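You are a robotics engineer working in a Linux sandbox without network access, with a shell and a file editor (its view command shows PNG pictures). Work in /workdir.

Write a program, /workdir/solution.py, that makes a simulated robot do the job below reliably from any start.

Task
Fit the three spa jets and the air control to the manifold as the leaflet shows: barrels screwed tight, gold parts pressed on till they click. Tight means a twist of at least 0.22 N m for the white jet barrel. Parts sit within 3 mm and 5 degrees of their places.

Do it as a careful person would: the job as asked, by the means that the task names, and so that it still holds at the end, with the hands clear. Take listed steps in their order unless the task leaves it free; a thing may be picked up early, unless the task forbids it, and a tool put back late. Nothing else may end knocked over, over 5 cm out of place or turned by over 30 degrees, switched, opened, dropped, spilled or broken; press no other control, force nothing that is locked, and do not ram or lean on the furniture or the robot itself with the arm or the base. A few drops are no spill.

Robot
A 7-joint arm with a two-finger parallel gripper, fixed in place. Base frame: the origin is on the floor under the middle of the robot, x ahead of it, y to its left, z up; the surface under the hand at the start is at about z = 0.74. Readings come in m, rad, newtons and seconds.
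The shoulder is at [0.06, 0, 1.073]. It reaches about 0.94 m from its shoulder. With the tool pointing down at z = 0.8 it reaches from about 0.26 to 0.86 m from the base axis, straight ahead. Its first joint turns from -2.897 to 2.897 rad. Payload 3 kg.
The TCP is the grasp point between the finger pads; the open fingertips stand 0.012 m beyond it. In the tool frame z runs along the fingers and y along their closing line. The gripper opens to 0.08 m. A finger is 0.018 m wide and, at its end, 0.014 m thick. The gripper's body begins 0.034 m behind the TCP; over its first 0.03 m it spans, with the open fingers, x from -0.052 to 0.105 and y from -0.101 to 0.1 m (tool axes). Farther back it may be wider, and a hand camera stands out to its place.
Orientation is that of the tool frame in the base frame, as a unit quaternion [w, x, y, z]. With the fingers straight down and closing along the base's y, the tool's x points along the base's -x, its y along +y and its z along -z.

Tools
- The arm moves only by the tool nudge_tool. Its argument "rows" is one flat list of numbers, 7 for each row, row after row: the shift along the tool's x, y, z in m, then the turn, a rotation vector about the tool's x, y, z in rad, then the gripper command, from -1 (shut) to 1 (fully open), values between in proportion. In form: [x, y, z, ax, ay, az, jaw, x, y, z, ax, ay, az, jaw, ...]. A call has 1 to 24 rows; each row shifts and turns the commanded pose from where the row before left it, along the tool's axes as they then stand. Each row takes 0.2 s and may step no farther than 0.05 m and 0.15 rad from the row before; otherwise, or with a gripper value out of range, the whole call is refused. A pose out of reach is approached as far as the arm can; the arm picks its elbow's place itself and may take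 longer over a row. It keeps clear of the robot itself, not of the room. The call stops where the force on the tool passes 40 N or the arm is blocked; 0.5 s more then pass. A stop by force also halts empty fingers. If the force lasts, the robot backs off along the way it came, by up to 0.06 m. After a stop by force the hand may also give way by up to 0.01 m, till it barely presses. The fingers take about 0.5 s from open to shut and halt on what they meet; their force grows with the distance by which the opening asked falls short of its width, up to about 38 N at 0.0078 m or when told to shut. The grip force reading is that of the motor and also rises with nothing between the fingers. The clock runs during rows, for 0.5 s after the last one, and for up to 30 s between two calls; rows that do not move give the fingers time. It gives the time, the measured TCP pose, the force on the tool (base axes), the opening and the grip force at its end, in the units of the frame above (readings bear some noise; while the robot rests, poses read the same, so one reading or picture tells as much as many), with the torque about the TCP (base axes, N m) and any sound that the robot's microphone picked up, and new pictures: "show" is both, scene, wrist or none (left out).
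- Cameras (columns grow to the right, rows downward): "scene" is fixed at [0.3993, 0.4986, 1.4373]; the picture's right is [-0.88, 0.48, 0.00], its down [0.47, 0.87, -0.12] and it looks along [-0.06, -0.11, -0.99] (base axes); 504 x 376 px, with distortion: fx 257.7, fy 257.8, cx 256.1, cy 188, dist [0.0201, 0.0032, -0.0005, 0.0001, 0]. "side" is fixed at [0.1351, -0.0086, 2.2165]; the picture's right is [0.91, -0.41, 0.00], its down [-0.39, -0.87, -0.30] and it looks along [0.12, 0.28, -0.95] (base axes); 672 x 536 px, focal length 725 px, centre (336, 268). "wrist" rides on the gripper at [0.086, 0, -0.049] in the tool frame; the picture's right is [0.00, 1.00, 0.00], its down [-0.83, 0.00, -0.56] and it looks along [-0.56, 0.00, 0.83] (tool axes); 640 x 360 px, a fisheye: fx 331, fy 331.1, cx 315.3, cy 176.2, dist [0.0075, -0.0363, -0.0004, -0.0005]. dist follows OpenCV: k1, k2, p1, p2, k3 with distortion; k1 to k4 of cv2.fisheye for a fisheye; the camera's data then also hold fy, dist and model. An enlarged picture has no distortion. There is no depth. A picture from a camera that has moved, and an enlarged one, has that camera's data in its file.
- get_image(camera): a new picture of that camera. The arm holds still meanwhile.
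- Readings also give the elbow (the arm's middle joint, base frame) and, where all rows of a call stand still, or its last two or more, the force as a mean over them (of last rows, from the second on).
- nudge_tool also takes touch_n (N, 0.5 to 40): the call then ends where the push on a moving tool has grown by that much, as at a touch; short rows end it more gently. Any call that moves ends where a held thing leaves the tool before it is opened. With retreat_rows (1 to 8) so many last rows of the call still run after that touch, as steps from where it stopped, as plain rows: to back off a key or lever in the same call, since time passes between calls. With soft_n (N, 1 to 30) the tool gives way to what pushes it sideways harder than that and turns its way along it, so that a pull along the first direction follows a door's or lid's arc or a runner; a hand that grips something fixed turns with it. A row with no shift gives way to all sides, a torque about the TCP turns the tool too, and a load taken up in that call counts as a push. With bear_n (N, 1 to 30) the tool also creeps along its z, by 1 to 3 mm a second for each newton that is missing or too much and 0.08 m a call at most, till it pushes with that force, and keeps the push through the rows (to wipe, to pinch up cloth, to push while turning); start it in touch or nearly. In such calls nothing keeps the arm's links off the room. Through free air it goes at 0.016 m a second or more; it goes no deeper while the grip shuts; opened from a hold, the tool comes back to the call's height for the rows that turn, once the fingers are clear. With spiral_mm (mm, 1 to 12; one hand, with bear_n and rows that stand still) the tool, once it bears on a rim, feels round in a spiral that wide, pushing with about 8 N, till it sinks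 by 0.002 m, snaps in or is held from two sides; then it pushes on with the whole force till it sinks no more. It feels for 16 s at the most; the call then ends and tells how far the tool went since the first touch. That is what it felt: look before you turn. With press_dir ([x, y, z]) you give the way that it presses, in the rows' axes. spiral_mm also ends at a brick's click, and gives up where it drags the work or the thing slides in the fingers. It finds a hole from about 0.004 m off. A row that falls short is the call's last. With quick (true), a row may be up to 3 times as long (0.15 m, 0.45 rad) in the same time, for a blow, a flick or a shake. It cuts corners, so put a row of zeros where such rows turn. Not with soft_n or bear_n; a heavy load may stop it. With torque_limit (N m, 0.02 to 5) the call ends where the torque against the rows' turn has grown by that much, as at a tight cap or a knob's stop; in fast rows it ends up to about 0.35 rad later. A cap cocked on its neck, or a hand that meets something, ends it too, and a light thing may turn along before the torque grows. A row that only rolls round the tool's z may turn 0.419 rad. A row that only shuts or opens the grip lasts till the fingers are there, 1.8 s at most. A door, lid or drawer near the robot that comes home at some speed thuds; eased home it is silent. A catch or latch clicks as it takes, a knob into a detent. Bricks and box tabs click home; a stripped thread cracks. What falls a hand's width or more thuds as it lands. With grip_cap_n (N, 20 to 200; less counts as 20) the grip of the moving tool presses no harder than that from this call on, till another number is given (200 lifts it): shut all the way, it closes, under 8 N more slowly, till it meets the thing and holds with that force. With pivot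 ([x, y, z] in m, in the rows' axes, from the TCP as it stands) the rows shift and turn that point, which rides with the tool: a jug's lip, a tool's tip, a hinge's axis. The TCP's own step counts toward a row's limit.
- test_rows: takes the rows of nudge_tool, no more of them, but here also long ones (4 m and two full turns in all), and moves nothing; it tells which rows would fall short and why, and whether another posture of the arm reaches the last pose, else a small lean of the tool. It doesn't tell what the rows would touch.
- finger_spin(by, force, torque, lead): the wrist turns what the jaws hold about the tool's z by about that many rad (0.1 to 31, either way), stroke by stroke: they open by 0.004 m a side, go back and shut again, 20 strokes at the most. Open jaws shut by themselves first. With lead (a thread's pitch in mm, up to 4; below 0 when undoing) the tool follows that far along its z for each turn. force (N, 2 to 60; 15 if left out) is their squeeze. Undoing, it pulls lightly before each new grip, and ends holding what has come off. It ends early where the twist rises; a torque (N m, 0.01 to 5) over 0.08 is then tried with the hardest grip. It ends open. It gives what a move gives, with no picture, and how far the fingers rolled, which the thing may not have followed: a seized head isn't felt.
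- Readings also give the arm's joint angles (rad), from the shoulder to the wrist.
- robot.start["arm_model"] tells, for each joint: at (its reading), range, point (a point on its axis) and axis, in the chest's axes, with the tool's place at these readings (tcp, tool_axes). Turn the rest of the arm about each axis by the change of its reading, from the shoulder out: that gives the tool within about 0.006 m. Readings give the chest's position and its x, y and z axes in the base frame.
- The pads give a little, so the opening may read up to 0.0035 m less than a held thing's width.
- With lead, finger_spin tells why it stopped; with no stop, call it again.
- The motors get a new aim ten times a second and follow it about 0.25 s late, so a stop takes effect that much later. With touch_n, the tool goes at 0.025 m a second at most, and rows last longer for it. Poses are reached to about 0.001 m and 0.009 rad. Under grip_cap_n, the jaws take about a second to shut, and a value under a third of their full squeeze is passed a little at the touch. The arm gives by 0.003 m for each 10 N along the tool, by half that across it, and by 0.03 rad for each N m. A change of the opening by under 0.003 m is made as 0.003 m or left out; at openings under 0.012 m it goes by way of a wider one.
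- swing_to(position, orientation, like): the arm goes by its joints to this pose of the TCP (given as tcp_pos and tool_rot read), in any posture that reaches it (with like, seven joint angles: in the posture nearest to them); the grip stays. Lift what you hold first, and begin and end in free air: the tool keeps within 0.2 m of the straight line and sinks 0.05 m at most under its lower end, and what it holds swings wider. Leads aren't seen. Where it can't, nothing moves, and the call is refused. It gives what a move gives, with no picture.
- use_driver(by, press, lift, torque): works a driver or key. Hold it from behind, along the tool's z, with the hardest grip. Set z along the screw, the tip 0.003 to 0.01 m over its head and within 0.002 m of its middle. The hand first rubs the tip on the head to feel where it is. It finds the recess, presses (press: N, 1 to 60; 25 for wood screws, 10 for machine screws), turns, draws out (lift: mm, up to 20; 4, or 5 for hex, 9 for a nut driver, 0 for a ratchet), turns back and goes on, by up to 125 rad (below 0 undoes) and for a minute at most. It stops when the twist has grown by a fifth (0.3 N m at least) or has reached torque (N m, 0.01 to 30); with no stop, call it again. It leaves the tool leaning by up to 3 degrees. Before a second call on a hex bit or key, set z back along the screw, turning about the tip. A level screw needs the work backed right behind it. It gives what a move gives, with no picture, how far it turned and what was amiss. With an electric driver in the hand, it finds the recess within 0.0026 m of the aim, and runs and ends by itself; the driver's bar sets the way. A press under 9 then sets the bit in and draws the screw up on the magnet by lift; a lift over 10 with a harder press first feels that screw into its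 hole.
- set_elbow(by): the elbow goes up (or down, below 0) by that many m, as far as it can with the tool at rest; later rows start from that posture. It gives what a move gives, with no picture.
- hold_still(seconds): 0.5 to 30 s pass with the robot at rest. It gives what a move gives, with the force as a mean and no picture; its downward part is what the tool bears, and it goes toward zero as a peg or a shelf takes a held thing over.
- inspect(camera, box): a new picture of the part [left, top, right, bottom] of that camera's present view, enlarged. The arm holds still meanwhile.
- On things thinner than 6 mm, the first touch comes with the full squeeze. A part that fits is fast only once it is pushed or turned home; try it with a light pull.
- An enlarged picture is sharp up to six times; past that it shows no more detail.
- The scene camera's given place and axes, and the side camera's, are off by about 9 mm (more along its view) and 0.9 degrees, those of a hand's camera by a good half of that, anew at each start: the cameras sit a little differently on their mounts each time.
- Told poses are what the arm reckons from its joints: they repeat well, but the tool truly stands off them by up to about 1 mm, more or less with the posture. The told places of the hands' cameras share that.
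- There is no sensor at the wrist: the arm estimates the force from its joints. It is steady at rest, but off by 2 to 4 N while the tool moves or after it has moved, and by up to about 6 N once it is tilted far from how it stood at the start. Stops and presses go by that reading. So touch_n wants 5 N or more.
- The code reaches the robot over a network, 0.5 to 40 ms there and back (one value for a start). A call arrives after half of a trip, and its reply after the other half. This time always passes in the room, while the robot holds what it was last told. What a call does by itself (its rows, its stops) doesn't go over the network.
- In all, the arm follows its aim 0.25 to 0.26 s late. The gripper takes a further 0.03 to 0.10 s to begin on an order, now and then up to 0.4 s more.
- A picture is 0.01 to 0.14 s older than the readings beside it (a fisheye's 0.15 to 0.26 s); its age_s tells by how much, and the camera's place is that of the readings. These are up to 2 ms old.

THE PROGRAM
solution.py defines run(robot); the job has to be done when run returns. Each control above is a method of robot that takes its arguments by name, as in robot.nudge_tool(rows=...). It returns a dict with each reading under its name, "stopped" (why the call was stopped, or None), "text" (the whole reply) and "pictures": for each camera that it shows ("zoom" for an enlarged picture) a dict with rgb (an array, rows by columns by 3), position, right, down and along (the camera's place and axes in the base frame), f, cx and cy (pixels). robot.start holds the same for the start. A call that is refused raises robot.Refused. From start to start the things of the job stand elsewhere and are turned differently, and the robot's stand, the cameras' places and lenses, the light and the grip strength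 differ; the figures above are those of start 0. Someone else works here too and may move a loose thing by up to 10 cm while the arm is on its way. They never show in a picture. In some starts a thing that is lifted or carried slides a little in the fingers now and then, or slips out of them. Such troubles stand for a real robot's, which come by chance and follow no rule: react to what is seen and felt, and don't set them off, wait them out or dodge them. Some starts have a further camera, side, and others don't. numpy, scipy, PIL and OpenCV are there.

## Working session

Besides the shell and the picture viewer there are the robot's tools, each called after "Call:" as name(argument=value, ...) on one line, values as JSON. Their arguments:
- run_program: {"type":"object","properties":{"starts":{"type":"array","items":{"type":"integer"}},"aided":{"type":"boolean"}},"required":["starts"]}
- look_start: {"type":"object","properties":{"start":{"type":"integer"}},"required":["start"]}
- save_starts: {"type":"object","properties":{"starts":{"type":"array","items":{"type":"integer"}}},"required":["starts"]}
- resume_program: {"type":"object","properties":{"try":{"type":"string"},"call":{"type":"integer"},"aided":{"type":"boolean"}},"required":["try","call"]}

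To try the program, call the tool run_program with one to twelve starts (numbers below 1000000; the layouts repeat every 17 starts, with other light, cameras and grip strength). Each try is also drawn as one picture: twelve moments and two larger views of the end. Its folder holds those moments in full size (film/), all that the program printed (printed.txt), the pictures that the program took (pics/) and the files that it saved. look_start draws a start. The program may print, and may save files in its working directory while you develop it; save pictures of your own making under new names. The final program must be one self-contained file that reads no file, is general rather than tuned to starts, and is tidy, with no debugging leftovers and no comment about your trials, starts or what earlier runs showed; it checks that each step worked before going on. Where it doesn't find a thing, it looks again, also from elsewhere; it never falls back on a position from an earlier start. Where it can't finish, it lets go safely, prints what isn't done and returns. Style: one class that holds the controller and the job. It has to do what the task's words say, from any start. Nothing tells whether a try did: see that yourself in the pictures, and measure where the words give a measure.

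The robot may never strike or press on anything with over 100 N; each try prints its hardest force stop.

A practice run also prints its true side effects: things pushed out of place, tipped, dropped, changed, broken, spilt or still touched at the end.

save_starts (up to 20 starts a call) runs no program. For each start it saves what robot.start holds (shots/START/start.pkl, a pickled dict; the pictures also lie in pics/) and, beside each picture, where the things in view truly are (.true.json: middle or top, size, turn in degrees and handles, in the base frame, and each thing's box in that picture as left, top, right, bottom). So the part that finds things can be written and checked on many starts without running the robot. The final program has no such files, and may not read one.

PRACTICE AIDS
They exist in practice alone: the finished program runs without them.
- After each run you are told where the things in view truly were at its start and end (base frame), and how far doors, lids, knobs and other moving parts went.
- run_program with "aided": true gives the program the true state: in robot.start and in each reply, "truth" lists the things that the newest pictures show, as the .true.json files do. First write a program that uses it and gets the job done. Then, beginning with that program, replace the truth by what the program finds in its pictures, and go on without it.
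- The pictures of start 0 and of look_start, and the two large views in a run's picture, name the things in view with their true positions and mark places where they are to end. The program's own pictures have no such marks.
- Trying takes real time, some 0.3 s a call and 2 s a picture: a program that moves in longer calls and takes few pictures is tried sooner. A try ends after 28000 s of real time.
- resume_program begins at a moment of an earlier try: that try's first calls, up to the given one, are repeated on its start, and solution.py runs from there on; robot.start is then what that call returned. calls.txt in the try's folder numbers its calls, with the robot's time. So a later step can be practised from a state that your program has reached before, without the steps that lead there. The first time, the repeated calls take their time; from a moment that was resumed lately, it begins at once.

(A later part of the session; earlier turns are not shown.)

Call:
run_program(starts=[58,59,60,61,62,63,64,65,66,67,68,69], aided=false)

```text
start 58: the program ran to its end; ended at 862 s after 376 calls; force stops 0; side effects: none; picture: runs/061_start58/film.png
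truly, at the start (base frame, m): black gasket middle [0.575, -0.127, 0.76], turned -132.0 degrees; blue nozzle middle [0.36, -0.135, 0.754], turned 26.0 degrees; silver ball spout middle [0.259, -0.361, 0.756], turned -19.0 degrees; black gasket middle [0.635, -0.181, 0.76], turned -132.0 degrees; blue nozzle middle [0.505, -0.069, 0.754], turned -51.0 degrees; silver ball spout middle [0.451, -0.366, 0.756], turned -70.0 degrees; black gasket middle [0.694, -0.234, 0.76], turned -132.0 degrees; blue nozzle middle [0.538, -0.319, 0.754], turned 121.0 degrees; silver ball spout middle [0.351, -0.447, 0.756], turned 88.0 degrees; red air spool middle [0.08, -0.555, 0.76], turned -169.0 degrees; white jet barrel middle [0.411, -0.181, 0.763], turned 72.0 degrees; gold face ring middle [0.048, -0.486, 0.752], turned -146.0 degrees; white jet barrel middle [0.665, -0.039, 0.763], turned 10.0 degrees; gold face ring middle [0.177, -0.327, 0.752], turned 135.0 degrees; white jet barrel middle [0.849, -0.152, 0.763], turned 100.0 degrees; gold face ring middle [0.146, -0.698, 0.752], turned -162.0 degrees
truly, at the end (base frame, m): black gasket middle [0.356, -0.343, 0.804], turned -111.0 degrees; blue nozzle middle [0.414, -0.286, 0.824], turned -23.0 degrees; silver ball spout middle [0.414, -0.285, 0.86], turned 72.0 degrees; black gasket middle [0.415, -0.285, 0.804], turned -98.0 degrees; blue nozzle middle [0.473, -0.228, 0.824], turned -52.0 degrees; silver ball spout middle [0.357, -0.344, 0.86], turned -150.0 degrees; black gasket middle [0.472, -0.227, 0.804], turned -122.0 degrees; blue nozzle middle [0.357, -0.344, 0.824], turned 51.0 degrees; silver ball spout middle [0.472, -0.227, 0.86], turned -2.0 degrees; red air spool middle [0.299, -0.402, 0.826],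 turned -170.0 degrees; white jet barrel middle [0.356, -0.344, 0.829], turned 153.0 degrees; gold face ring middle [0.414, -0.286, 0.855], turned -151.0 degrees; white jet barrel middle [0.414, -0.286, 0.829], turned -4.0 degrees; gold face ring middle [0.356, -0.344, 0.855], turned 175.0 degrees; white jet barrel middle [0.472, -0.228, 0.829], turned 91.0 degrees; gold face ring middle [0.472, -0.228, 0.855], turned -161.0 degrees
All parts are fitted.

start 59: the program ran to its end; ended at 943 s after 421 calls; force stops 1, the hardest at 40 N; side effects: none; picture: runs/061_start59/film.png
truly, at the start (base frame, m): black gasket middle [0.157, 0.462, 0.76], turned -32.0 degrees; blue nozzle middle [-0.045, 0.646, 0.754], turned 68.0 degrees; silver ball spout middle [0.598, -0.088, 0.756], turned 149.0 degrees; black gasket middle [0.199, 0.529, 0.76], turned -32.0 degrees; blue nozzle middle [0.282, 0.365, 0.754], turned 114.0 degrees; silver ball spout middle [0.743, 0.054, 0.756], turned 124.0 degrees; black gasket middle [0.242, 0.597, 0.76], turned -32.0 degrees; blue nozzle middle [0.198, 0.376, 0.754], turned -122.0 degrees; silver ball spout middle [0.378, 0.219, 0.756], turned -83.0 degrees; red air spool middle [0.587, 0.063, 0.76], turned 114.0 degrees; white jet barrel middle [0.318, 0.671, 0.763], turned 74.0 degrees; gold face ring middle [0.685, -0.069, 0.752], turned 11.0 degrees; white jet barrel middle [0.124, 0.614, 0.763], turned 56.0 degrees; gold face ring middle [0.655, 0.245, 0.752], turned 4.0 degrees; white jet barrel middle [0.225, 0.735, 0.763], turned -4.0 degrees; gold face ring middle [0.657, 0.11, 0.752], turned 140.0 degrees
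truly, at the end (base frame, m): black gasket middle [0.449, 0.322, 0.804], turned -99.0 degrees; blue nozzle middle [0.333, 0.436, 0.824], turned 69.0 degrees; silver ball spout middle [0.333, 0.437, 0.86], turned 147.0 degrees; black gasket middle [0.391, 0.379, 0.804], turned -31.0 degrees; blue nozzle middle [0.45, 0.321, 0.824], turned -156.0 degrees; silver ball spout middle [0.392, 0.379, 0.86], turned 126.0 degrees; black gasket middle [0.334, 0.437, 0.804], turned -86.0 degrees; blue nozzle middle [0.391, 0.379, 0.824], turned -142.0 degrees; silver ball spout middle [0.45, 0.321, 0.86], turned -63.0 degrees; red air spool middle [0.508, 0.263, 0.826], turned 114.0 degrees; white jet barrel middle [0.45, 0.321, 0.829], turned 67.0 degrees; gold face ring middle [0.334, 0.437, 0.855], turned 11.0 degrees; white jet barrel middle [0.392, 0.379, 0.829], turned 41.0 degrees; gold face ring middle [0.45, 0.321, 0.855], turned 3.0 degrees; white jet barrel middle [0.334, 0.437, 0.829], turned -33.0 degrees; gold face ring middle [0.392, 0.379, 0.855], turned 130.0 degrees
The gasket for port 4: the gasket doesn't sit right.
All parts are fitted.

start 60: the program ran to its end; ended at 895 s after 407 calls; force stops 0; side effects: none; picture: runs/061_start60/film.png
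truly, at the start (base frame, m): black gasket middle [0.171, 0.558, 0.76], turned -60.0 degrees; blue nozzle middle [0.122, 0.481, 0.754], turned 61.0 degrees; silver ball spout middle [0.299, 0.233, 0.756], turned -104.0 degrees; black gasket middle [0.24, 0.599, 0.76], turned -60.0 degrees; blue nozzle middle [0.224, 0.285, 0.754], turned 9.0 degrees; silver ball spout middle [0.744, 0.037, 0.756], turned -155.0 degrees; black gasket middle [0.31, 0.639, 0.76], turned -60.0 degrees; blue nozzle middle [0.47, 0.424, 0.754], turned 17.0 degrees; silver ball spout middle [0.569, 0.29, 0.756], turned 61.0 degrees; red air spool middle [0.423, 0.081, 0.76], turned -93.0 degrees; white jet barrel middle [0.152, 0.339, 0.763], turned -108.0 degrees; gold face ring middle [0.62, 0.014, 0.752], turned 62.0 degrees; white jet barrel middle [0.02, 0.635, 0.763], turned 137.0 degrees; gold face ring middle [0.624, 0.181, 0.752], turned 22.0 degrees; white jet barrel middle [0.281, 0.812, 0.763], turned 137.0 degrees; gold face ring middle [0.446, 0.19, 0.752], turned -173.0 degrees
truly, at the end (base frame, m): black gasket middle [0.299, 0.472, 0.804], turned -62.0 degrees; silver ball spout middle [0.357, 0.414, 0.86], turned -105.0 degrees; black gasket middle [0.414, 0.356, 0.804], turned -60.0 degrees; blue nozzle middle [0.357, 0.414, 0.824], turned 10.0 degrees; silver ball spout middle [0.298, 0.472, 0.86], turned -155.0 degrees; black gasket middle [0.356, 0.414, 0.804], turned -80.0 degrees; blue nozzle middle [0.415, 0.356, 0.824], turned -73.0 degrees; silver ball spout middle [0.415, 0.356, 0.86], turned 61.0 degrees; red air spool middle [0.473, 0.299, 0.826], turned -93.0 degrees; white jet barrel middle [0.414, 0.356, 0.829], turned -121.0 degrees; gold face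 ring middle [0.298, 0.472, 0.855], turned 61.0 degrees; white jet barrel middle [0.356, 0.414, 0.829], turned 124.0 degrees; gold face ring middle [0.356, 0.414, 0.855], turned 22.0 degrees; white jet barrel middle [0.298, 0.472, 0.829], turned 56.0 degrees; gold face ring middle [0.414, 0.356, 0.855], turned -133.0 degrees; gold air knob middle [0.473, 0.299, 0.846], turned -127.0 degrees
The spout for port 3: the spout is no longer where it was.
The spout for port 4: the spout is no longer where it was.
The spout for port 4: the spout is no longer where it was.
The spout for port 4: the spout is no longer where it was.
All parts are fitted.

start 61: the program ran to its end; ended at 853 s after 369 calls; force stops 0; side effects: none; picture: runs/061_start61/film.png
truly, at the start (base frame, m): black gasket middle [0.46, -0.041, 0.76], turned -131.0 degrees; blue nozzle middle [0.544, 0.038, 0.754], turned -44.0 degrees; silver ball spout middle [0.3, -0.213, 0.756], turned -35.0 degrees; black gasket middle [0.52, -0.093, 0.76], turned -131.0 degrees; blue nozzle middle [0.535, 0.099, 0.754], turned 178.0 degrees; silver ball spout middle [0.096, -0.38, 0.756], turned 57.0 degrees; black gasket middle [0.58, -0.146, 0.76], turned -131.0 degrees; blue nozzle middle [0.688, -0.085, 0.754], turned 93.0 degrees; silver ball spout middle [-0.031, -0.633, 0.756], turned 171.0 degrees; red air spool middle [0.189, -0.614, 0.76], turned 161.0 degrees; white jet barrel middle [0.792, -0.001, 0.763], turned -7.0 degrees; gold face ring middle [0.188, -0.452, 0.752], turned -6.0 degrees; white jet barrel middle [0.397, -0.158, 0.763], turned 98.0 degrees; gold face ring middle [0.326, -0.628, 0.752], turned -128.0 degrees; white jet barrel middle [0.639, 0.072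, 0.763], turned 75.0 degrees; gold face ring middle [0.088, -0.698, 0.752], turned -12.0 degrees
truly, at the end (base frame, m): black gasket middle [0.472, -0.228, 0.804], turned -129.0 degrees; blue nozzle middle [0.415, -0.286, 0.824], turned -44.0 degrees; silver ball spout middle [0.356, -0.344, 0.86], turned -26.0 degrees; black gasket middle [0.357, -0.343, 0.804], turned -159.0 degrees; blue nozzle middle [0.472, -0.228, 0.824], turned 178.0 degrees; silver ball spout middle [0.414, -0.286, 0.86], turned 56.0 degrees; black gasket middle [0.413, -0.286, 0.804], turned -131.0 degrees; blue nozzle middle [0.356, -0.344, 0.824], turned 93.0 degrees; silver ball spout middle [0.472, -0.227, 0.86], turned 169.0 degrees; red air spool middle [0.299, -0.402, 0.826], turned 161.0 degrees; white jet barrel middle [0.472, -0.228, 0.829], turned -19.0 degrees; gold face ring middle [0.356, -0.344, 0.855], turned -5.0 degrees; white jet barrel middle [0.356, -0.344, 0.829], turned 12.0 degrees; gold face ring middle [0.414, -0.286, 0.855], turned -128.0 degrees; white jet barrel middle [0.414, -0.286, 0.829], turned 63.0 degrees; gold face ring middle [0.472, -0.228, 0.855], turned -12.0 degrees
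The barrel for port 3: the barrel is no longer where it was.
All parts are fitted.

start 62: the program ran to its end; ended at 879 s after 384 calls; force stops 0; side effects: none; picture: runs/061_start62/film.png
truly, at the start (base frame, m): black gasket middle [0.475, 0.391, 0.76], turned -91.0 degrees; blue nozzle middle [0.449, 0.214, 0.754], turned -150.0 degrees; silver ball spout middle [0.691, -0.02, 0.756], turned 76.0 degrees; black gasket middle [0.555, 0.389, 0.76], turned -91.0 degrees; blue nozzle middle [0.728, 0.3, 0.754], turned -131.0 degrees; silver ball spout middle [0.606, -0.233, 0.756], turned -100.0 degrees; black gasket middle [0.635, 0.387, 0.76], turned -91.0 degrees; blue nozzle middle [0.586, 0.469, 0.754], turned -112.0 degrees; silver ball spout middle [0.516, -0.023, 0.756], turned -161.0 degrees; red air spool middle [0.576, -0.429, 0.76], turned 108.0 degrees; white jet barrel middle [0.807, 0.323, 0.763], turned 121.0 degrees; gold face ring middle [0.493, -0.238, 0.752], turned 10.0 degrees; white jet barrel middle [0.533, 0.621, 0.763], turned -149.0 degrees; gold face ring middle [0.434, 0.133, 0.752], turned -16.0 degrees; white jet barrel middle [0.469, 0.473, 0.763], turned 134.0 degrees; gold face ring middle [0.704, 0.085, 0.752], turned -166.0 degrees
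truly, at the end (base frame, m): black gasket middle [0.596, 0.223, 0.804], turned -110.0 degrees; blue nozzle middle [0.595, 0.059, 0.824], turned -65.0 degrees; silver ball spout middle [0.595, 0.141, 0.86], turned 36.0 degrees; black gasket middle [0.596, 0.141, 0.804], turned -139.0 degrees; blue nozzle middle [0.595, 0.141, 0.824], turned -131.0 degrees; silver ball spout middle [0.596, 0.223, 0.86], turned -100.0 degrees; black gasket middle [0.595, 0.058, 0.804], turned -82.0 degrees; blue nozzle middle [0.595, 0.223, 0.824], turned -112.0 degrees; silver ball spout middle [0.595, 0.059, 0.86], turned -80.0 degrees; red air spool middle [0.595, -0.023, 0.826], turned 108.0 degrees; white jet barrel middle [0.595, 0.059, 0.829], turned 174.0 degrees; gold face ring middle [0.595, 0.223, 0.855], turned 11.0 degrees; white jet barrel middle [0.595, 0.223, 0.829], turned -163.0 degrees; gold face ring middle [0.595, 0.141, 0.855], turned -16.0 degrees; white jet barrel middle [0.595, 0.141, 0.829], turned 119.0 degrees; gold face ring middle [0.595, 0.059, 0.855], turned 104.0 degrees
The nozzle for port 2: the nozzle is no longer where it was.
All parts are fitted.

start 63: the program ran to its end; ended at 912 s after 397 calls; force stops 1, the hardest at 40 N; side effects: none; picture: runs/061_start63/film.png
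truly, at the start (base frame, m): black gasket middle [0.273, 0.577, 0.76], turned -32.0 degrees; blue nozzle middle [0.353, 0.829, 0.754], turned 135.0 degrees; silver ball spout middle [0.526, 0.267, 0.756], turned -140.0 degrees; black gasket middle [0.315, 0.645, 0.76], turned -32.0 degrees; blue nozzle middle [0.111, 0.801, 0.754], turned 1.0 degrees; silver ball spout middle [0.481, 0.517, 0.756], turned 159.0 degrees; black gasket middle [0.357, 0.713, 0.76], turned -32.0 degrees; blue nozzle middle [0.412, 0.592, 0.754], turned -121.0 degrees; silver ball spout middle [0.574, 0.095, 0.756], turned 144.0 degrees; red air spool middle [0.735, 0.228, 0.76], turned 65.0 degrees; white jet barrel middle [0.226, 0.771, 0.763], turned 11.0 degrees; gold face ring middle [0.712, -0.014, 0.752], turned -9.0 degrees; white jet barrel middle [0.088, 0.619, 0.763], turned 16.0 degrees; gold face ring middle [0.674, 0.144, 0.752], turned -65.0 degrees; white jet barrel middle [0.467, 0.641, 0.763], turned -165.0 degrees; gold face ring middle [0.438, 0.329, 0.752], turned 165.0 degrees
truly, at the end (base frame, m): black gasket middle [0.52, 0.391, 0.804], turned -34.0 degrees; blue nozzle middle [0.462, 0.45, 0.824], turned 105.0 degrees; silver ball spout middle [0.521, 0.392, 0.86], turned -72.0 degrees; black gasket middle [0.463, 0.45, 0.804], turned -92.0 degrees; blue nozzle middle [0.405, 0.508, 0.824], turned 1.0 degrees; silver ball spout middle [0.462, 0.45, 0.86], turned 69.0 degrees; black gasket middle [0.404, 0.508, 0.804], turned -38.0 degrees; blue nozzle middle [0.521, 0.392, 0.824], turned 149.0 degrees; silver ball spout middle [0.404, 0.508, 0.86], turned 145.0 degrees; red air spool middle [0.579, 0.333, 0.826], turned 64.0 degrees; white jet barrel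 middle [0.462, 0.45, 0.829], turned 1.0 degrees; gold face ring middle [0.404, 0.508, 0.855], turned -9.0 degrees; white jet barrel middle [0.404, 0.508, 0.829], turned 10.0 degrees; gold face ring middle [0.462, 0.45, 0.855], turned -65.0 degrees; white jet barrel middle [0.52, 0.392, 0.829], turned -153.0 degrees; gold face ring middle [0.52, 0.392, 0.855], turned -116.0 degrees
All parts are fitted.

start 64: the program ran to its end; ended at 2382 s after 879 calls; force stops 0; side effects: none; picture: runs/061_start64/film.png
truly, at the start (base frame, m): black gasket middle [0.313, 0.488, 0.76], turned -40.0 degrees; blue nozzle middle [0.363, 0.213, 0.754], turned 20.0 degrees; silver ball spout middle [0.697, 0.263, 0.756], turned 101.0 degrees; black gasket middle [0.364, 0.549, 0.76], turned -40.0 degrees; blue nozzle middle [0.326, 0.282, 0.754], turned 156.0 degrees; silver ball spout middle [0.695, 0.336, 0.756], turned -80.0 degrees; black gasket middle [0.416, 0.61, 0.76], turned -40.0 degrees; blue nozzle middle [0.197, 0.534, 0.754], turned 139.0 degrees; silver ball spout middle [0.774, 0.065, 0.756], turned 160.0 degrees; red air spool middle [0.491, 0.13, 0.76], turned 37.0 degrees; white jet barrel middle [0.222, 0.627, 0.763], turned 161.0 degrees; gold face ring middle [0.814, 0.361, 0.752], turned -97.0 degrees; white jet barrel middle [0.152, 0.694, 0.763], turned -116.0 degrees; gold face ring middle [0.604, 0.035, 0.752], turned -169.0 degrees; white jet barrel middle [0.258, 0.354, 0.763], turned 137.0 degrees; gold face ring middle [0.828, 0.113, 0.752], turned -17.0 degrees
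truly, at the end (base frame, m): black gasket middle [0.52, 0.32, 0.804], turned -6.0 degrees; blue nozzle middle [0.521, 0.321, 0.824], turned 20.0 degrees; silver ball spout middle [0.462, 0.379, 0.86], turned 101.0 degrees; black gasket middle [0.462, 0.378, 0.804], turned -63.0 degrees; blue nozzle middle [0.462, 0.379, 0.824], turned 156.0 degrees; silver ball spout middle [0.52, 0.321, 0.86], turned -80.0 degrees; black gasket middle [0.405, 0.438, 0.804], turned -80.0 degrees; blue nozzle middle [0.405, 0.438, 0.824], turned 139.0 degrees; silver ball spout middle [0.405, 0.437, 0.86], turned 161.0 degrees; red air spool middle [0.579, 0.263, 0.826], turned 8.0 degrees; white jet barrel middle [0.52, 0.321, 0.829], turned 152.0 degrees; gold face ring middle [0.52, 0.321, 0.855], turned -28.0 degrees; white jet barrel middle [0.462, 0.379, 0.829], turned -130.0 degrees; gold face ring middle [0.462, 0.379, 0.855], turned -169.0 degrees; white jet barrel middle [0.404, 0.437, 0.829], turned -21.0 degrees; gold face ring middle [0.404, 0.437, 0.855], turned -17.0 degrees
The gasket for port 2: the gasket slipped out of the fingers.
The gasket for port 3: the gasket stayed on its peg.
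The barrel for port 2: the barrel slipped out of the fingers.
All parts are fitted.

start 65: the program ran to its end; ended at 911 s after 406 calls; force stops 1, the hardest at 40 N; side effects: none; picture: runs/061_start65/film.png
truly, at the start (base frame, m): black gasket middle [0.17, 0.46, 0.76], turned -45.0 degrees; blue nozzle middle [0.151, 0.542, 0.754], turned 99.0 degrees; silver ball spout middle [0.661, 0.249, 0.756], turned -169.0 degrees; black gasket middle [0.226, 0.516, 0.76], turned -45.0 degrees; blue nozzle middle [0.197, 0.678, 0.754], turned -174.0 degrees; silver ball spout middle [0.392, 0.269, 0.756], turned -162.0 degrees; black gasket middle [0.283, 0.573, 0.76], turned -45.0 degrees; blue nozzle middle [0.167, 0.623, 0.754], turned -76.0 degrees; silver ball spout middle [0.536, 0.019, 0.756], turned 74.0 degrees; red air spool middle [0.661, 0.031, 0.76], turned -131.0 degrees; white jet barrel middle [0.294, 0.33, 0.763], turned -71.0 degrees; gold face ring middle [0.724, 0.3, 0.752], turned 105.0 degrees; white jet barrel middle [0.182, 0.344, 0.763], turned 147.0 degrees; gold face ring middle [0.396, 0.157, 0.752], turned -169.0 degrees; white jet barrel middle [0.412, 0.479, 0.763], turned 75.0 degrees; gold face ring middle [0.524, 0.45, 0.752], turned -54.0 degrees
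truly, at the end (base frame, m): black gasket middle [0.333, 0.437, 0.804], turned -38.0 degrees; blue nozzle middle [0.45, 0.321, 0.824], turned 99.0 degrees; silver ball spout middle [0.391, 0.379, 0.86], turned -168.0 degrees; black gasket middle [0.449, 0.321, 0.804], turned -39.0 degrees; silver ball spout middle [0.45, 0.321, 0.86], turned -73.0 degrees; black gasket middle [0.392, 0.379, 0.804], turned -39.0 degrees; blue nozzle middle [0.392, 0.379, 0.824], turned -76.0 degrees; silver ball spout middle [0.334, 0.437, 0.86], turned 75.0 degrees; red air spool middle [0.508, 0.264, 0.826], turned -130.0 degrees; white jet barrel middle [0.45, 0.321, 0.829], turned -5.0 degrees; gold face ring middle [0.334, 0.437, 0.855], turned 105.0 degrees; white jet barrel middle [0.334, 0.437, 0.829], turned 132.0 degrees; gold face ring middle [0.392, 0.379, 0.855], turned -130.0 degrees; white jet barrel middle [0.392, 0.379, 0.829], turned -22.0 degrees; gold face ring middle [0.45, 0.321, 0.855], turned -104.0 degrees; gold air knob middle [0.508, 0.264, 0.846], turned -152.0 degrees
All parts are fitted.

start 66: the program ran to its end; ended at 884 s after 394 calls; force stops 0; side effects: none; picture: runs/061_start66/film.png
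truly, at the start (base frame, m): black gasket middle [0.214, 0.606, 0.76], turned -58.0 degrees; blue nozzle middle [0.463, 0.461, 0.754], turned -4.0 degrees; silver ball spout middle [0.344, 0.401, 0.756], turned 147.0 degrees; black gasket middle [0.282, 0.648, 0.76], turned -58.0 degrees; blue nozzle middle [0.132, 0.683, 0.754], turned -11.0 degrees; silver ball spout middle [0.489, 0.544, 0.756], turned 2.0 degrees; black gasket middle [0.35, 0.69, 0.76], turned -58.0 degrees; blue nozzle middle [0.235, 0.452, 0.754], turned -117.0 degrees; silver ball spout middle [0.867, 0.24, 0.756], turned 52.0 degrees; red air spool middle [0.685, -0.013, 0.76], turned -101.0 degrees; white jet barrel middle [0.161, 0.752, 0.763], turned 145.0 degrees; gold face ring middle [0.443, 0.2, 0.752], turned -31.0 degrees; white jet barrel middle [0.041, 0.747, 0.763], turned 57.0 degrees; gold face ring middle [0.603, 0.355, 0.752], turned 79.0 degrees; white jet barrel middle [0.053, 0.623, 0.763], turned -95.0 degrees; gold face ring middle [0.789, 0.263, 0.752], turned -111.0 degrees
truly, at the end (base frame, m): black gasket middle [0.392, 0.45, 0.804], turned -60.0 degrees; blue nozzle middle [0.45, 0.392, 0.824], turned -94.0 degrees; silver ball spout middle [0.45, 0.392, 0.86], turned -134.0 degrees; black gasket middle [0.45, 0.393, 0.804], turned -53.0 degrees; blue nozzle middle [0.334, 0.508, 0.824], turned -11.0 degrees; silver ball spout middle [0.392, 0.45, 0.86], turned 2.0 degrees; black gasket middle [0.335, 0.508, 0.804], turned -29.0 degrees; blue nozzle middle [0.392, 0.45, 0.824], turned -167.0 degrees; silver ball spout middle [0.334, 0.508, 0.86], turned 2.0 degrees; red air spool middle [0.508, 0.334, 0.826], turned -101.0 degrees; white jet barrel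 middle [0.392, 0.45, 0.829], turned 131.0 degrees; gold face ring middle [0.392, 0.45, 0.855], turned 0.0 degrees; white jet barrel middle [0.334, 0.508, 0.829], turned 44.0 degrees; gold face ring middle [0.45, 0.392, 0.855], turned 29.0 degrees; white jet barrel middle [0.45, 0.392, 0.829], turned -109.0 degrees; gold face ring middle [0.334, 0.508, 0.855], turned -111.0 degrees
The gasket for port 4: the gasket doesn't sit right.
All parts are fitted.

start 67: the program ran to its end; ended at 930 s after 409 calls; force stops 0; side effects: none; picture: runs/061_start67/film.png
truly, at the start (base frame, m): black gasket middle [0.106, 0.525, 0.76], turned -32.0 degrees; blue nozzle middle [0.063, 0.686, 0.754], turned -21.0 degrees; silver ball spout middle [0.307, 0.361, 0.756], turned 68.0 degrees; black gasket middle [0.148, 0.592, 0.76], turned -32.0 degrees; blue nozzle middle [0.148, 0.398, 0.754], turned -60.0 degrees; silver ball spout middle [0.353, 0.217, 0.756], turned -130.0 degrees; black gasket middle [0.191, 0.66, 0.76], turned -32.0 degrees; blue nozzle middle [-0.099, 0.679, 0.754], turned 48.0 degrees; silver ball spout middle [0.442, 0.188, 0.756], turned 82.0 degrees; red air spool middle [0.328, 0.268, 0.76], turned 94.0 degrees; white jet barrel middle [0.011, 0.62, 0.763], turned 154.0 degrees; gold face ring middle [0.577, 0.291, 0.752], turned 163.0 degrees; white jet barrel middle [0.184, 0.463, 0.763], turned 28.0 degrees; gold face ring middle [0.652, 0.162, 0.752], turned -75.0 degrees; white jet barrel middle [0.097, 0.795, 0.763], turned 98.0 degrees; gold face ring middle [0.627, 0.019, 0.752], turned -109.0 degrees
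truly, at the end (base frame, m): black gasket middle [0.379, 0.392, 0.804], turned 158.0 degrees; blue nozzle middle [0.321, 0.45, 0.824], turned -21.0 degrees; silver ball spout middle [0.379, 0.392, 0.86], turned 168.0 degrees; black gasket middle [0.321, 0.45, 0.804], turned 158.0 degrees; blue nozzle middle [0.379, 0.392, 0.824], turned -41.0 degrees; silver ball spout middle [0.321, 0.45, 0.86], turned -130.0 degrees; black gasket middle [0.262, 0.507, 0.804], turned 9.0 degrees; blue nozzle middle [0.263, 0.508, 0.824], turned 48.0 degrees; silver ball spout middle [0.263, 0.508, 0.86], turned 83.0 degrees; red air spool middle [0.438, 0.334, 0.826], turned 164.0 degrees; white jet barrel middle [0.321, 0.45, 0.829], turned 140.0 degrees; gold face ring middle [0.379, 0.392, 0.855], turned 162.0 degrees; white jet barrel middle [0.379, 0.392, 0.829], turned 105.0 degrees; gold face ring middle [0.321, 0.45, 0.855], turned -75.0 degrees; white jet barrel middle [0.263, 0.508, 0.829], turned 87.0 degrees; gold face ring middle [0.263, 0.508, 0.855], turned -109.0 degrees
Looking for the manifold again: the ports didn't show clearly.
The cap for port 1: the cap is no longer where it was.
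All parts are fitted.

start 68: the program ran to its end; ended at 833 s after 359 calls; force stops 0; side effects: none; picture: runs/061_start68/film.png
truly, at the start (base frame, m): black gasket middle [0.207, 0.348, 0.76], turned -15.0 degrees; blue nozzle middle [0.062, 0.459, 0.754], turned -35.0 degrees; silver ball spout middle [0.665, 0.045, 0.756], turned -129.0 degrees; black gasket middle [0.228, 0.425, 0.76], turned -15.0 degrees; blue nozzle middle [0.431, 0.459, 0.754], turned -23.0 degrees; silver ball spout middle [0.631, -0.072, 0.756], turned -118.0 degrees; black gasket middle [0.248, 0.503, 0.76], turned -15.0 degrees; blue nozzle middle [0.305, 0.612, 0.754], turned 34.0 degrees; silver ball spout middle [0.547, 0.434, 0.756], turned -144.0 degrees; red air spool middle [0.773, 0.301, 0.76], turned 47.0 degrees; white jet barrel middle [0.097, 0.676, 0.763], turned -88.0 degrees; gold face ring middle [0.354, 0.234, 0.752], turned 128.0 degrees; white jet barrel middle [0.003, 0.575, 0.763], turned -66.0 degrees; gold face ring middle [0.467, 0.166, 0.752], turned -51.0 degrees; white jet barrel middle [0.152, 0.759, 0.763], turned -80.0 degrees; gold face ring middle [0.783, 0.158, 0.752], turned 145.0 degrees
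truly, at the end (base frame, m): black gasket middle [0.45, 0.321, 0.804], turned -4.0 degrees; blue nozzle middle [0.333, 0.437, 0.824], turned -35.0 degrees; silver ball spout middle [0.392, 0.379, 0.86], turned -129.0 degrees; black gasket middle [0.391, 0.38, 0.804], turned -14.0 degrees; blue nozzle middle [0.45, 0.321, 0.824], turned -112.0 degrees; silver ball spout middle [0.333, 0.437, 0.86], turned -119.0 degrees; black gasket middle [0.334, 0.438, 0.804], turned -15.0 degrees; blue nozzle middle [0.392, 0.379, 0.824], turned 34.0 degrees; silver ball spout middle [0.45, 0.321, 0.86], turned 173.0 degrees; red air spool middle [0.508, 0.263, 0.826], turned 47.0 degrees; white jet barrel middle [0.45, 0.321, 0.829], turned -106.0 degrees; gold face ring middle [0.45, 0.321, 0.855], turned -162.0 degrees; white jet barrel middle [0.392, 0.379, 0.829], turned -78.0 degrees; gold face ring middle [0.392, 0.379, 0.855], turned 9.0 degrees; white jet barrel middle [0.334, 0.437, 0.829], turned -91.0 degrees; gold face ring middle [0.334, 0.437, 0.855], turned 146.0 degrees
All parts are fitted.

start 69: the program ran to its end; ended at 886 s after 389 calls; force stops 2, the hardest at 40 N; side effects: none; picture: runs/061_start69/film.png
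truly, at the start (base frame, m): black gasket middle [0.2, 0.467, 0.76], turned -53.0 degrees; blue nozzle middle [0.084, 0.524, 0.754], turned 55.0 degrees; silver ball spout middle [0.773, 0.064, 0.756], turned 147.0 degrees; black gasket middle [0.264, 0.515, 0.76], turned -53.0 degrees; blue nozzle middle [0.375, 0.273, 0.754], turned -33.0 degrees; silver ball spout middle [0.691, 0.05, 0.756], turned 85.0 degrees; black gasket middle [0.327, 0.563, 0.76], turned -53.0 degrees; blue nozzle middle [0.15, 0.654, 0.754], turned 88.0 degrees; silver ball spout middle [0.696, 0.254, 0.756], turned -73.0 degrees; red air spool middle [0.736, -0.109, 0.76], turned 164.0 degrees; white jet barrel middle [0.317, 0.35, 0.763], turned -107.0 degrees; gold face ring middle [0.562, 0.07, 0.752], turned 161.0 degrees; white jet barrel middle [0.477, 0.471, 0.763], turned -7.0 degrees; gold face ring middle [0.326, 0.224, 0.752], turned 155.0 degrees; white jet barrel middle [0.027, 0.637, 0.763], turned -173.0 degrees; gold face ring middle [0.608, 0.358, 0.752], turned 142.0 degrees
truly, at the end (base frame, m): black gasket middle [0.368, 0.402, 0.804], turned -44.0 degrees; blue nozzle middle [0.427, 0.343, 0.824], turned 55.0 degrees; silver ball spout middle [0.369, 0.402, 0.86], turned 147.0 degrees; black gasket middle [0.485, 0.285, 0.804], turned -53.0 degrees; silver ball spout middle [0.427, 0.343, 0.86], turned 85.0 degrees; black gasket middle [0.427, 0.343, 0.804], turned -54.0 degrees; blue nozzle middle [0.37, 0.401, 0.824], turned 87.0 degrees; silver ball spout middle [0.485, 0.286, 0.86], turned -54.0 degrees; red air spool middle [0.544, 0.228, 0.826], turned 164.0 degrees; white jet barrel middle [0.485, 0.286, 0.829], turned -26.0 degrees; gold face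 ring middle [0.369, 0.402, 0.855], turned 161.0 degrees; white jet barrel middle [0.427, 0.344, 0.829], turned 38.0 degrees; gold face ring middle [0.427, 0.344, 0.855], turned -165.0 degrees; white jet barrel middle [0.369, 0.402, 0.829], turned 154.0 degrees; gold face ring middle [0.485, 0.286, 0.855], turned -148.0 degrees; gold air knob middle [0.544, 0.228, 0.846], turned 134.0 degrees
All parts are fitted.
```

```bash
cd /workdir && ls runs/061_start64 runs/061_start64/film && python3 -c "
from PIL import Image
im=Image.open('runs/061_start64/film.png');print(im.size)" && cat runs/061_start64/printed.txt && wc -l runs/061_start64/calls.txt && awk '{print $0}' runs/061_start64/calls.txt | cut -c1-150 | sed -n '1,12p'
```

```text
runs/061_start64:
calls.txt
film
film.png
pics
printed.txt
solution.py

runs/061_start64/film:
00_0s.png
01_69s.png
02_127s.png
03_185s.png
04_296s.png
05_496s.png
06_803s.png
07_1046s.png
08_1335s.png
09_1565s.png
10_1933s.png
11_2382s.png
(1280, 1000)
The gasket for port 2: the gasket slipped out of the fingers.
The gasket for port 3: the gasket stayed on its peg.
The barrel for port 2: the barrel slipped out of the fingers.
All parts are fitted.
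879 runs/061_start64/calls.txt
1 1.2 s nudge_tool
2 8.2 s nudge_tool
3 8.3 s inspect
4 12.2 s nudge_tool
5 12.2 s inspect
6 16.7 s nudge_tool
7 16.7 s inspect
8 20.9 s nudge_tool
9 20.9 s inspect
10 22.8 s nudge_tool
11 22.8 s inspect
12 24.6 s nudge_tool
```

View /workdir/runs/061_start64/film.png

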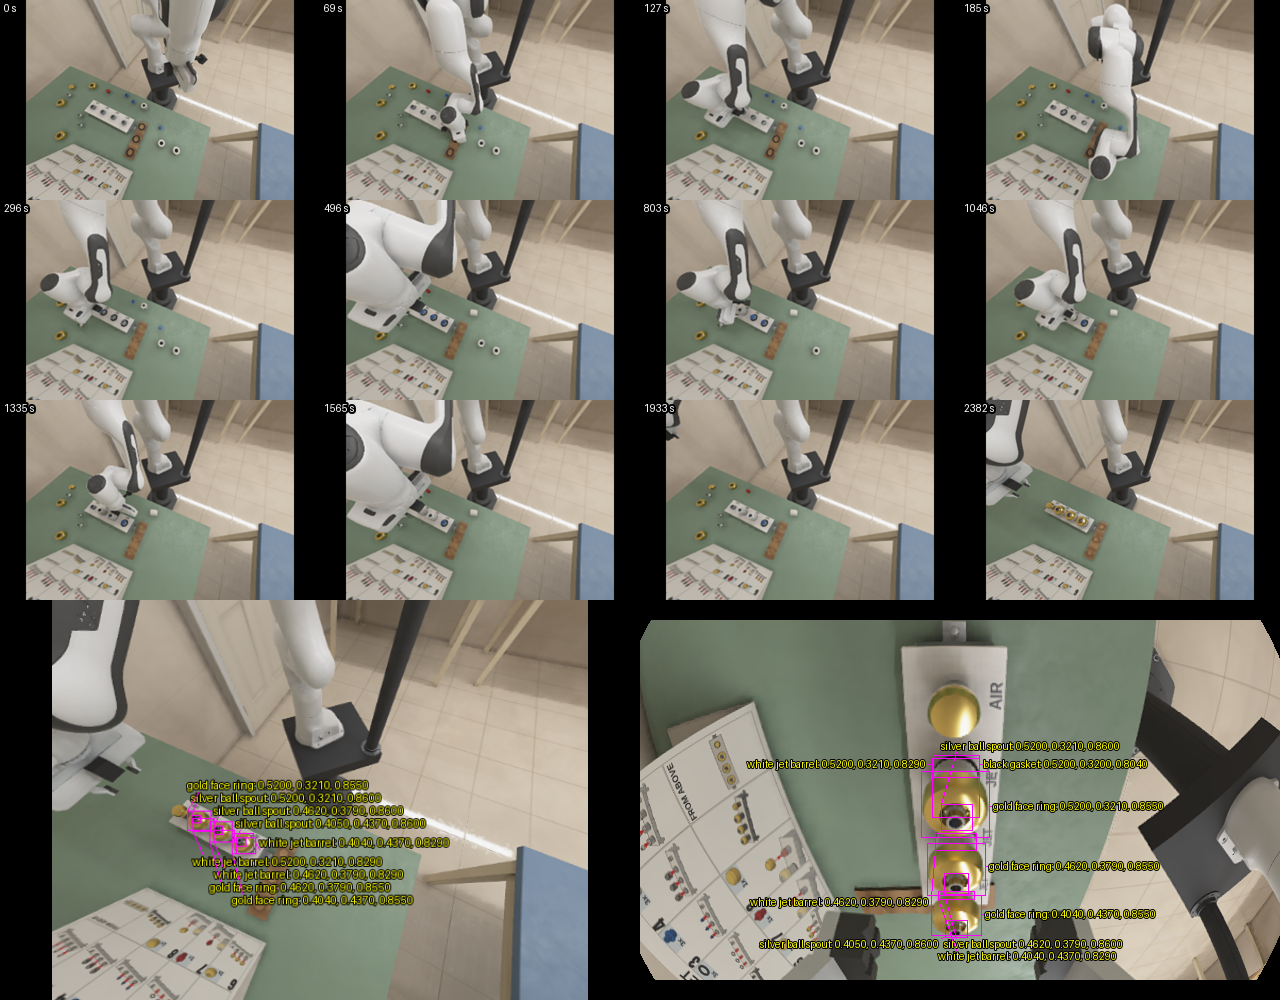

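```bash
cd /workdir && python3 - <<'EOF'
from PIL import Image, ImageDraw
ims=[]
for s in range(58,70):
    im=Image.open(f'runs/061_start{s}/film.png').convert('RGB').crop((640,600,1280,1000)).resize((480,300))
    ImageDraw.Draw(im).text((4,2),str(s),fill=(255,255,0))
    ims.append(im)
W=Image.new('RGB',(480*3,300*4))
for i,im in enumerate(ims): W.paste(im,((i%3)*480,(i//3)*300))
W.save('/tmp/ends.png')
EOF
python3 - <<'EOF'
import itertools
L=[l.split() for l in open('/workdir/runs/061_start64/calls.txt')]
out=[]
for l in L:
    if l[3] not in('nudge_tool','inspect'): out.append(f"{l[0]}@{l[1]}:{l[3]}")
print(' '.join(out))
EOF
ls runs/061_start64/pics | wc -l; grep -n "def " solution.py
```

```text
52@102.6:hold_still 241@364.0:hold_still 350@762.0:finger_spin 351@800.9:finger_spin 440@1090.2:finger_spin 441@1128.1:finger_spin 627@1693.7:swing_to 755@2134.4:finger_spin 756@2172.1:finger_spin
656
104:    def __init__(self, robot):
135:    def unit(vector):
139:    def level(angle):
144:    def orient(yaw, pitch):
149:    def wrap(angle, near):
154:    def azimuth(point):
158:    def box_points(boxes):
169:    def frame(self, axis):
175:    def raster(layers):
185:    def within(solid, points):
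190:    def make_shape(self, kind):
202:    def underside(shape, axis):
207:    def skin(self, shape, foot, axis):
213:    def rest_tilts(self, shape):
224:    def manifold_point(self, along, ahead=0.0, height=0.0):
231:    def stack_blocks(self):
240:    def manifold_blocks(self):
244:    def strip_blocks(self):
253:    def leaflet_blocks(self):
267:    def obstacles(self, without=()):
275:    def block(self, thing):
283:    def middle(thing):
287:    def gaps(points, blocks):
294:    def beneath(self, point, blocks):
298:    def in_manifold(self, points):
306:    def wrist(self, pose):
312:    def posture(self, pose):
322:    def reachable(self, pose):
327:    def handy(self, pose):
330:    def within_reach(self, pose):
341:    def hand(self, pose, opening):
350:    def clearance(self, pose, opening, blocks):
360:    def safe_height(self, pose, blocks, margin):
372:    def take_reading(self, reply):
384:    def rows(self, legs, speed):
404:    def send(self, rows, **options):
419:    def gripping(self):
423:    def check_grip(self):
429:    def jaw(self):
432:    def still(self, count=1):
435:    def move(self, *legs, speed=0.24, **options):
447:    def set_opening(self, opening):
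454:    def raised(pose, by):
457:    def over(self, floor, pose):
462:    def route(self, goal, lift=0.0):
492:    def unwind(self):
505:    def travel(self, goal):
518:    def camera(self, picture, mount=None):
526:    def project(self, picture, points, mount=None):
531:    def scale(self, picture, point):
536:    def in_view(self, picture, points, border=2):
543:    def sample(image, pixels):
549:    def develop(shot, tcp=None):
566:    def shoot(self, point=None, half_size=None):
579:    def view_pose(self, point, yaw, pitch, rise, distance):
585:    def eye(self, pose):
588:    def screening(self, point, pose, blocks):
597:    def cheapest(options, penalty):
608:    def go_look(self, point, yaw, pitch=0.0, distance=0.2, like=UP, unlike=None):
621:        def penalty(pose):
632:    def outline(self, shape, eye):
658:    def edges(self, picture, shape, foot, axis):
667:    def snap(self, picture, pixels, normals, reach):
681:    def best_shift(picture, pixels, normals, reach):
693:    def unhidden(self, picture, points):
699:    def can_rest(self, thing):
707:    def refine(self, pictures, shape, foot, axis, slack, basis):
713:        def state(x):
718:        def misses(x):
745:    def match(self, pictures, guesses, search, slack, basis=np.eye(3), keep=1):
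766:    def ground(self, middle, half, cell, height):
771:    def best_place(self, grid, layers, headings, rate):
778:            def read(layer, alongs, aheads, heading=heading):
789:    def spot_manifold(self, picture):
797:        def rate(read):
811:    def calibrate(self, pictures):
815:        def state(x):
819:        def misses(x):
854:    def hues_at(self, picture, alongs, aheads, height):
858:    def learn_hues(self, picture):
864:    def labels_behind(self, picture):
871:    def map_table(self, pictures):
887:        def rate(read):
901:    def inside_table(self, point):
905:    def shade(self, grid, eye, blocks, margin):
921:    def disc(cells):
924:    def dark_loops(self, light, cell):
935:    def blobs(self, picture):
944:        def grown(mask, by):
988:    def find_again(self, thing, picture):
992:    def note_things(self, picture):
1038:    def overview(self, point, yaw):
1044:    def find_manifold(self):
1062:    def measure_ports(self, overview):
1081:    def survey(self):
1104:    def missing(self):
1107:    def candidates(self, kind):
1112:    def all_seen(self, kind):
1115:    def is_fitted(self, thing):
1121:    def forget(self, thing):
1124:    def plan_looks(self, kind):
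1134:    def search(self, kind):
1149:    def look_over(self, place):
1152:    def look_under(self, place):
1159:    def look_on_stack(self, kind, place):
1169:    def find_astray(self, kind, port):
1184:    def attitudes(self, centre, shapes, leaning):
1193:    def study(self, centre, shapes, hints=()):
1211:    def examine(self, thing):
1241:    def on_peg(self, thing):
1245:    def pegs(self):
1251:    def upright_pitch(axis):
1255:    def floor_under(self, thing):
1261:    def grasp_pose(self, thing, floor, yaw, pitch, hold):
1280:    def grasp_ways(self, thing, near):
1293:    def grasp_options(self, thing, near, ways):
1316:    def plan_grasp(self, thing, near, without=(), room=0.0025):
1322:        def penalty(grasp):
1333:    def troubles(self, place, within):
1337:    def pick(self, kind, port):
1339:        def reluctance(thing):
1360:    def make_room(self, thing):
1375:    def fetch(self, thing, picture, grasp):
1389:    def take(self, thing, grasp):
1432:    def feel_floor(self):
1437:    def ease_out(self):
1448:    def grip_lightly(self):
1459:    def lift_off_peg(self, thing, pose):
1467:    def check_hold(self):
1485:    def release(self):
1496:    def standing_pose(self, spot, yaw, pitch):
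1502:    def setting_pitch(self):
1508:        def body_clear(pitch):
1516:    def free_place(self, shunned):
1531:        def hindrance(*poses):
1536:        def next_grasp(spot, yaw, pitch):
1549:    def set_down(self, shunned=None):
1569:    def stack(self, port):
1574:    def stack_top(self, port):
1577:    def holding_pose(self, port, height, yaw):
1584:    def fitting_yaw(self, port):
1598:    def carry(self, port):
1614:    def insert(self, port, yaw):
1632:    def push_gasket_down(self, port):
1639:    def press_home(self):
1651:    def clicked(self):
1654:    def screw_tight(self, port, height):
1665:    def spin(self):
1671:    def see_on_port(self, kind, port, turn=0.0, height=0.04):
1685:    def play(kind):
1689:    def is_home(self, thing, port, play=0.0):
1694:    def fit(self, kind, port):
1719:    def do_step(self, kind, port):
1733:    def withdraw(self):
1746:    def run(self):
1758:def run(robot):
```

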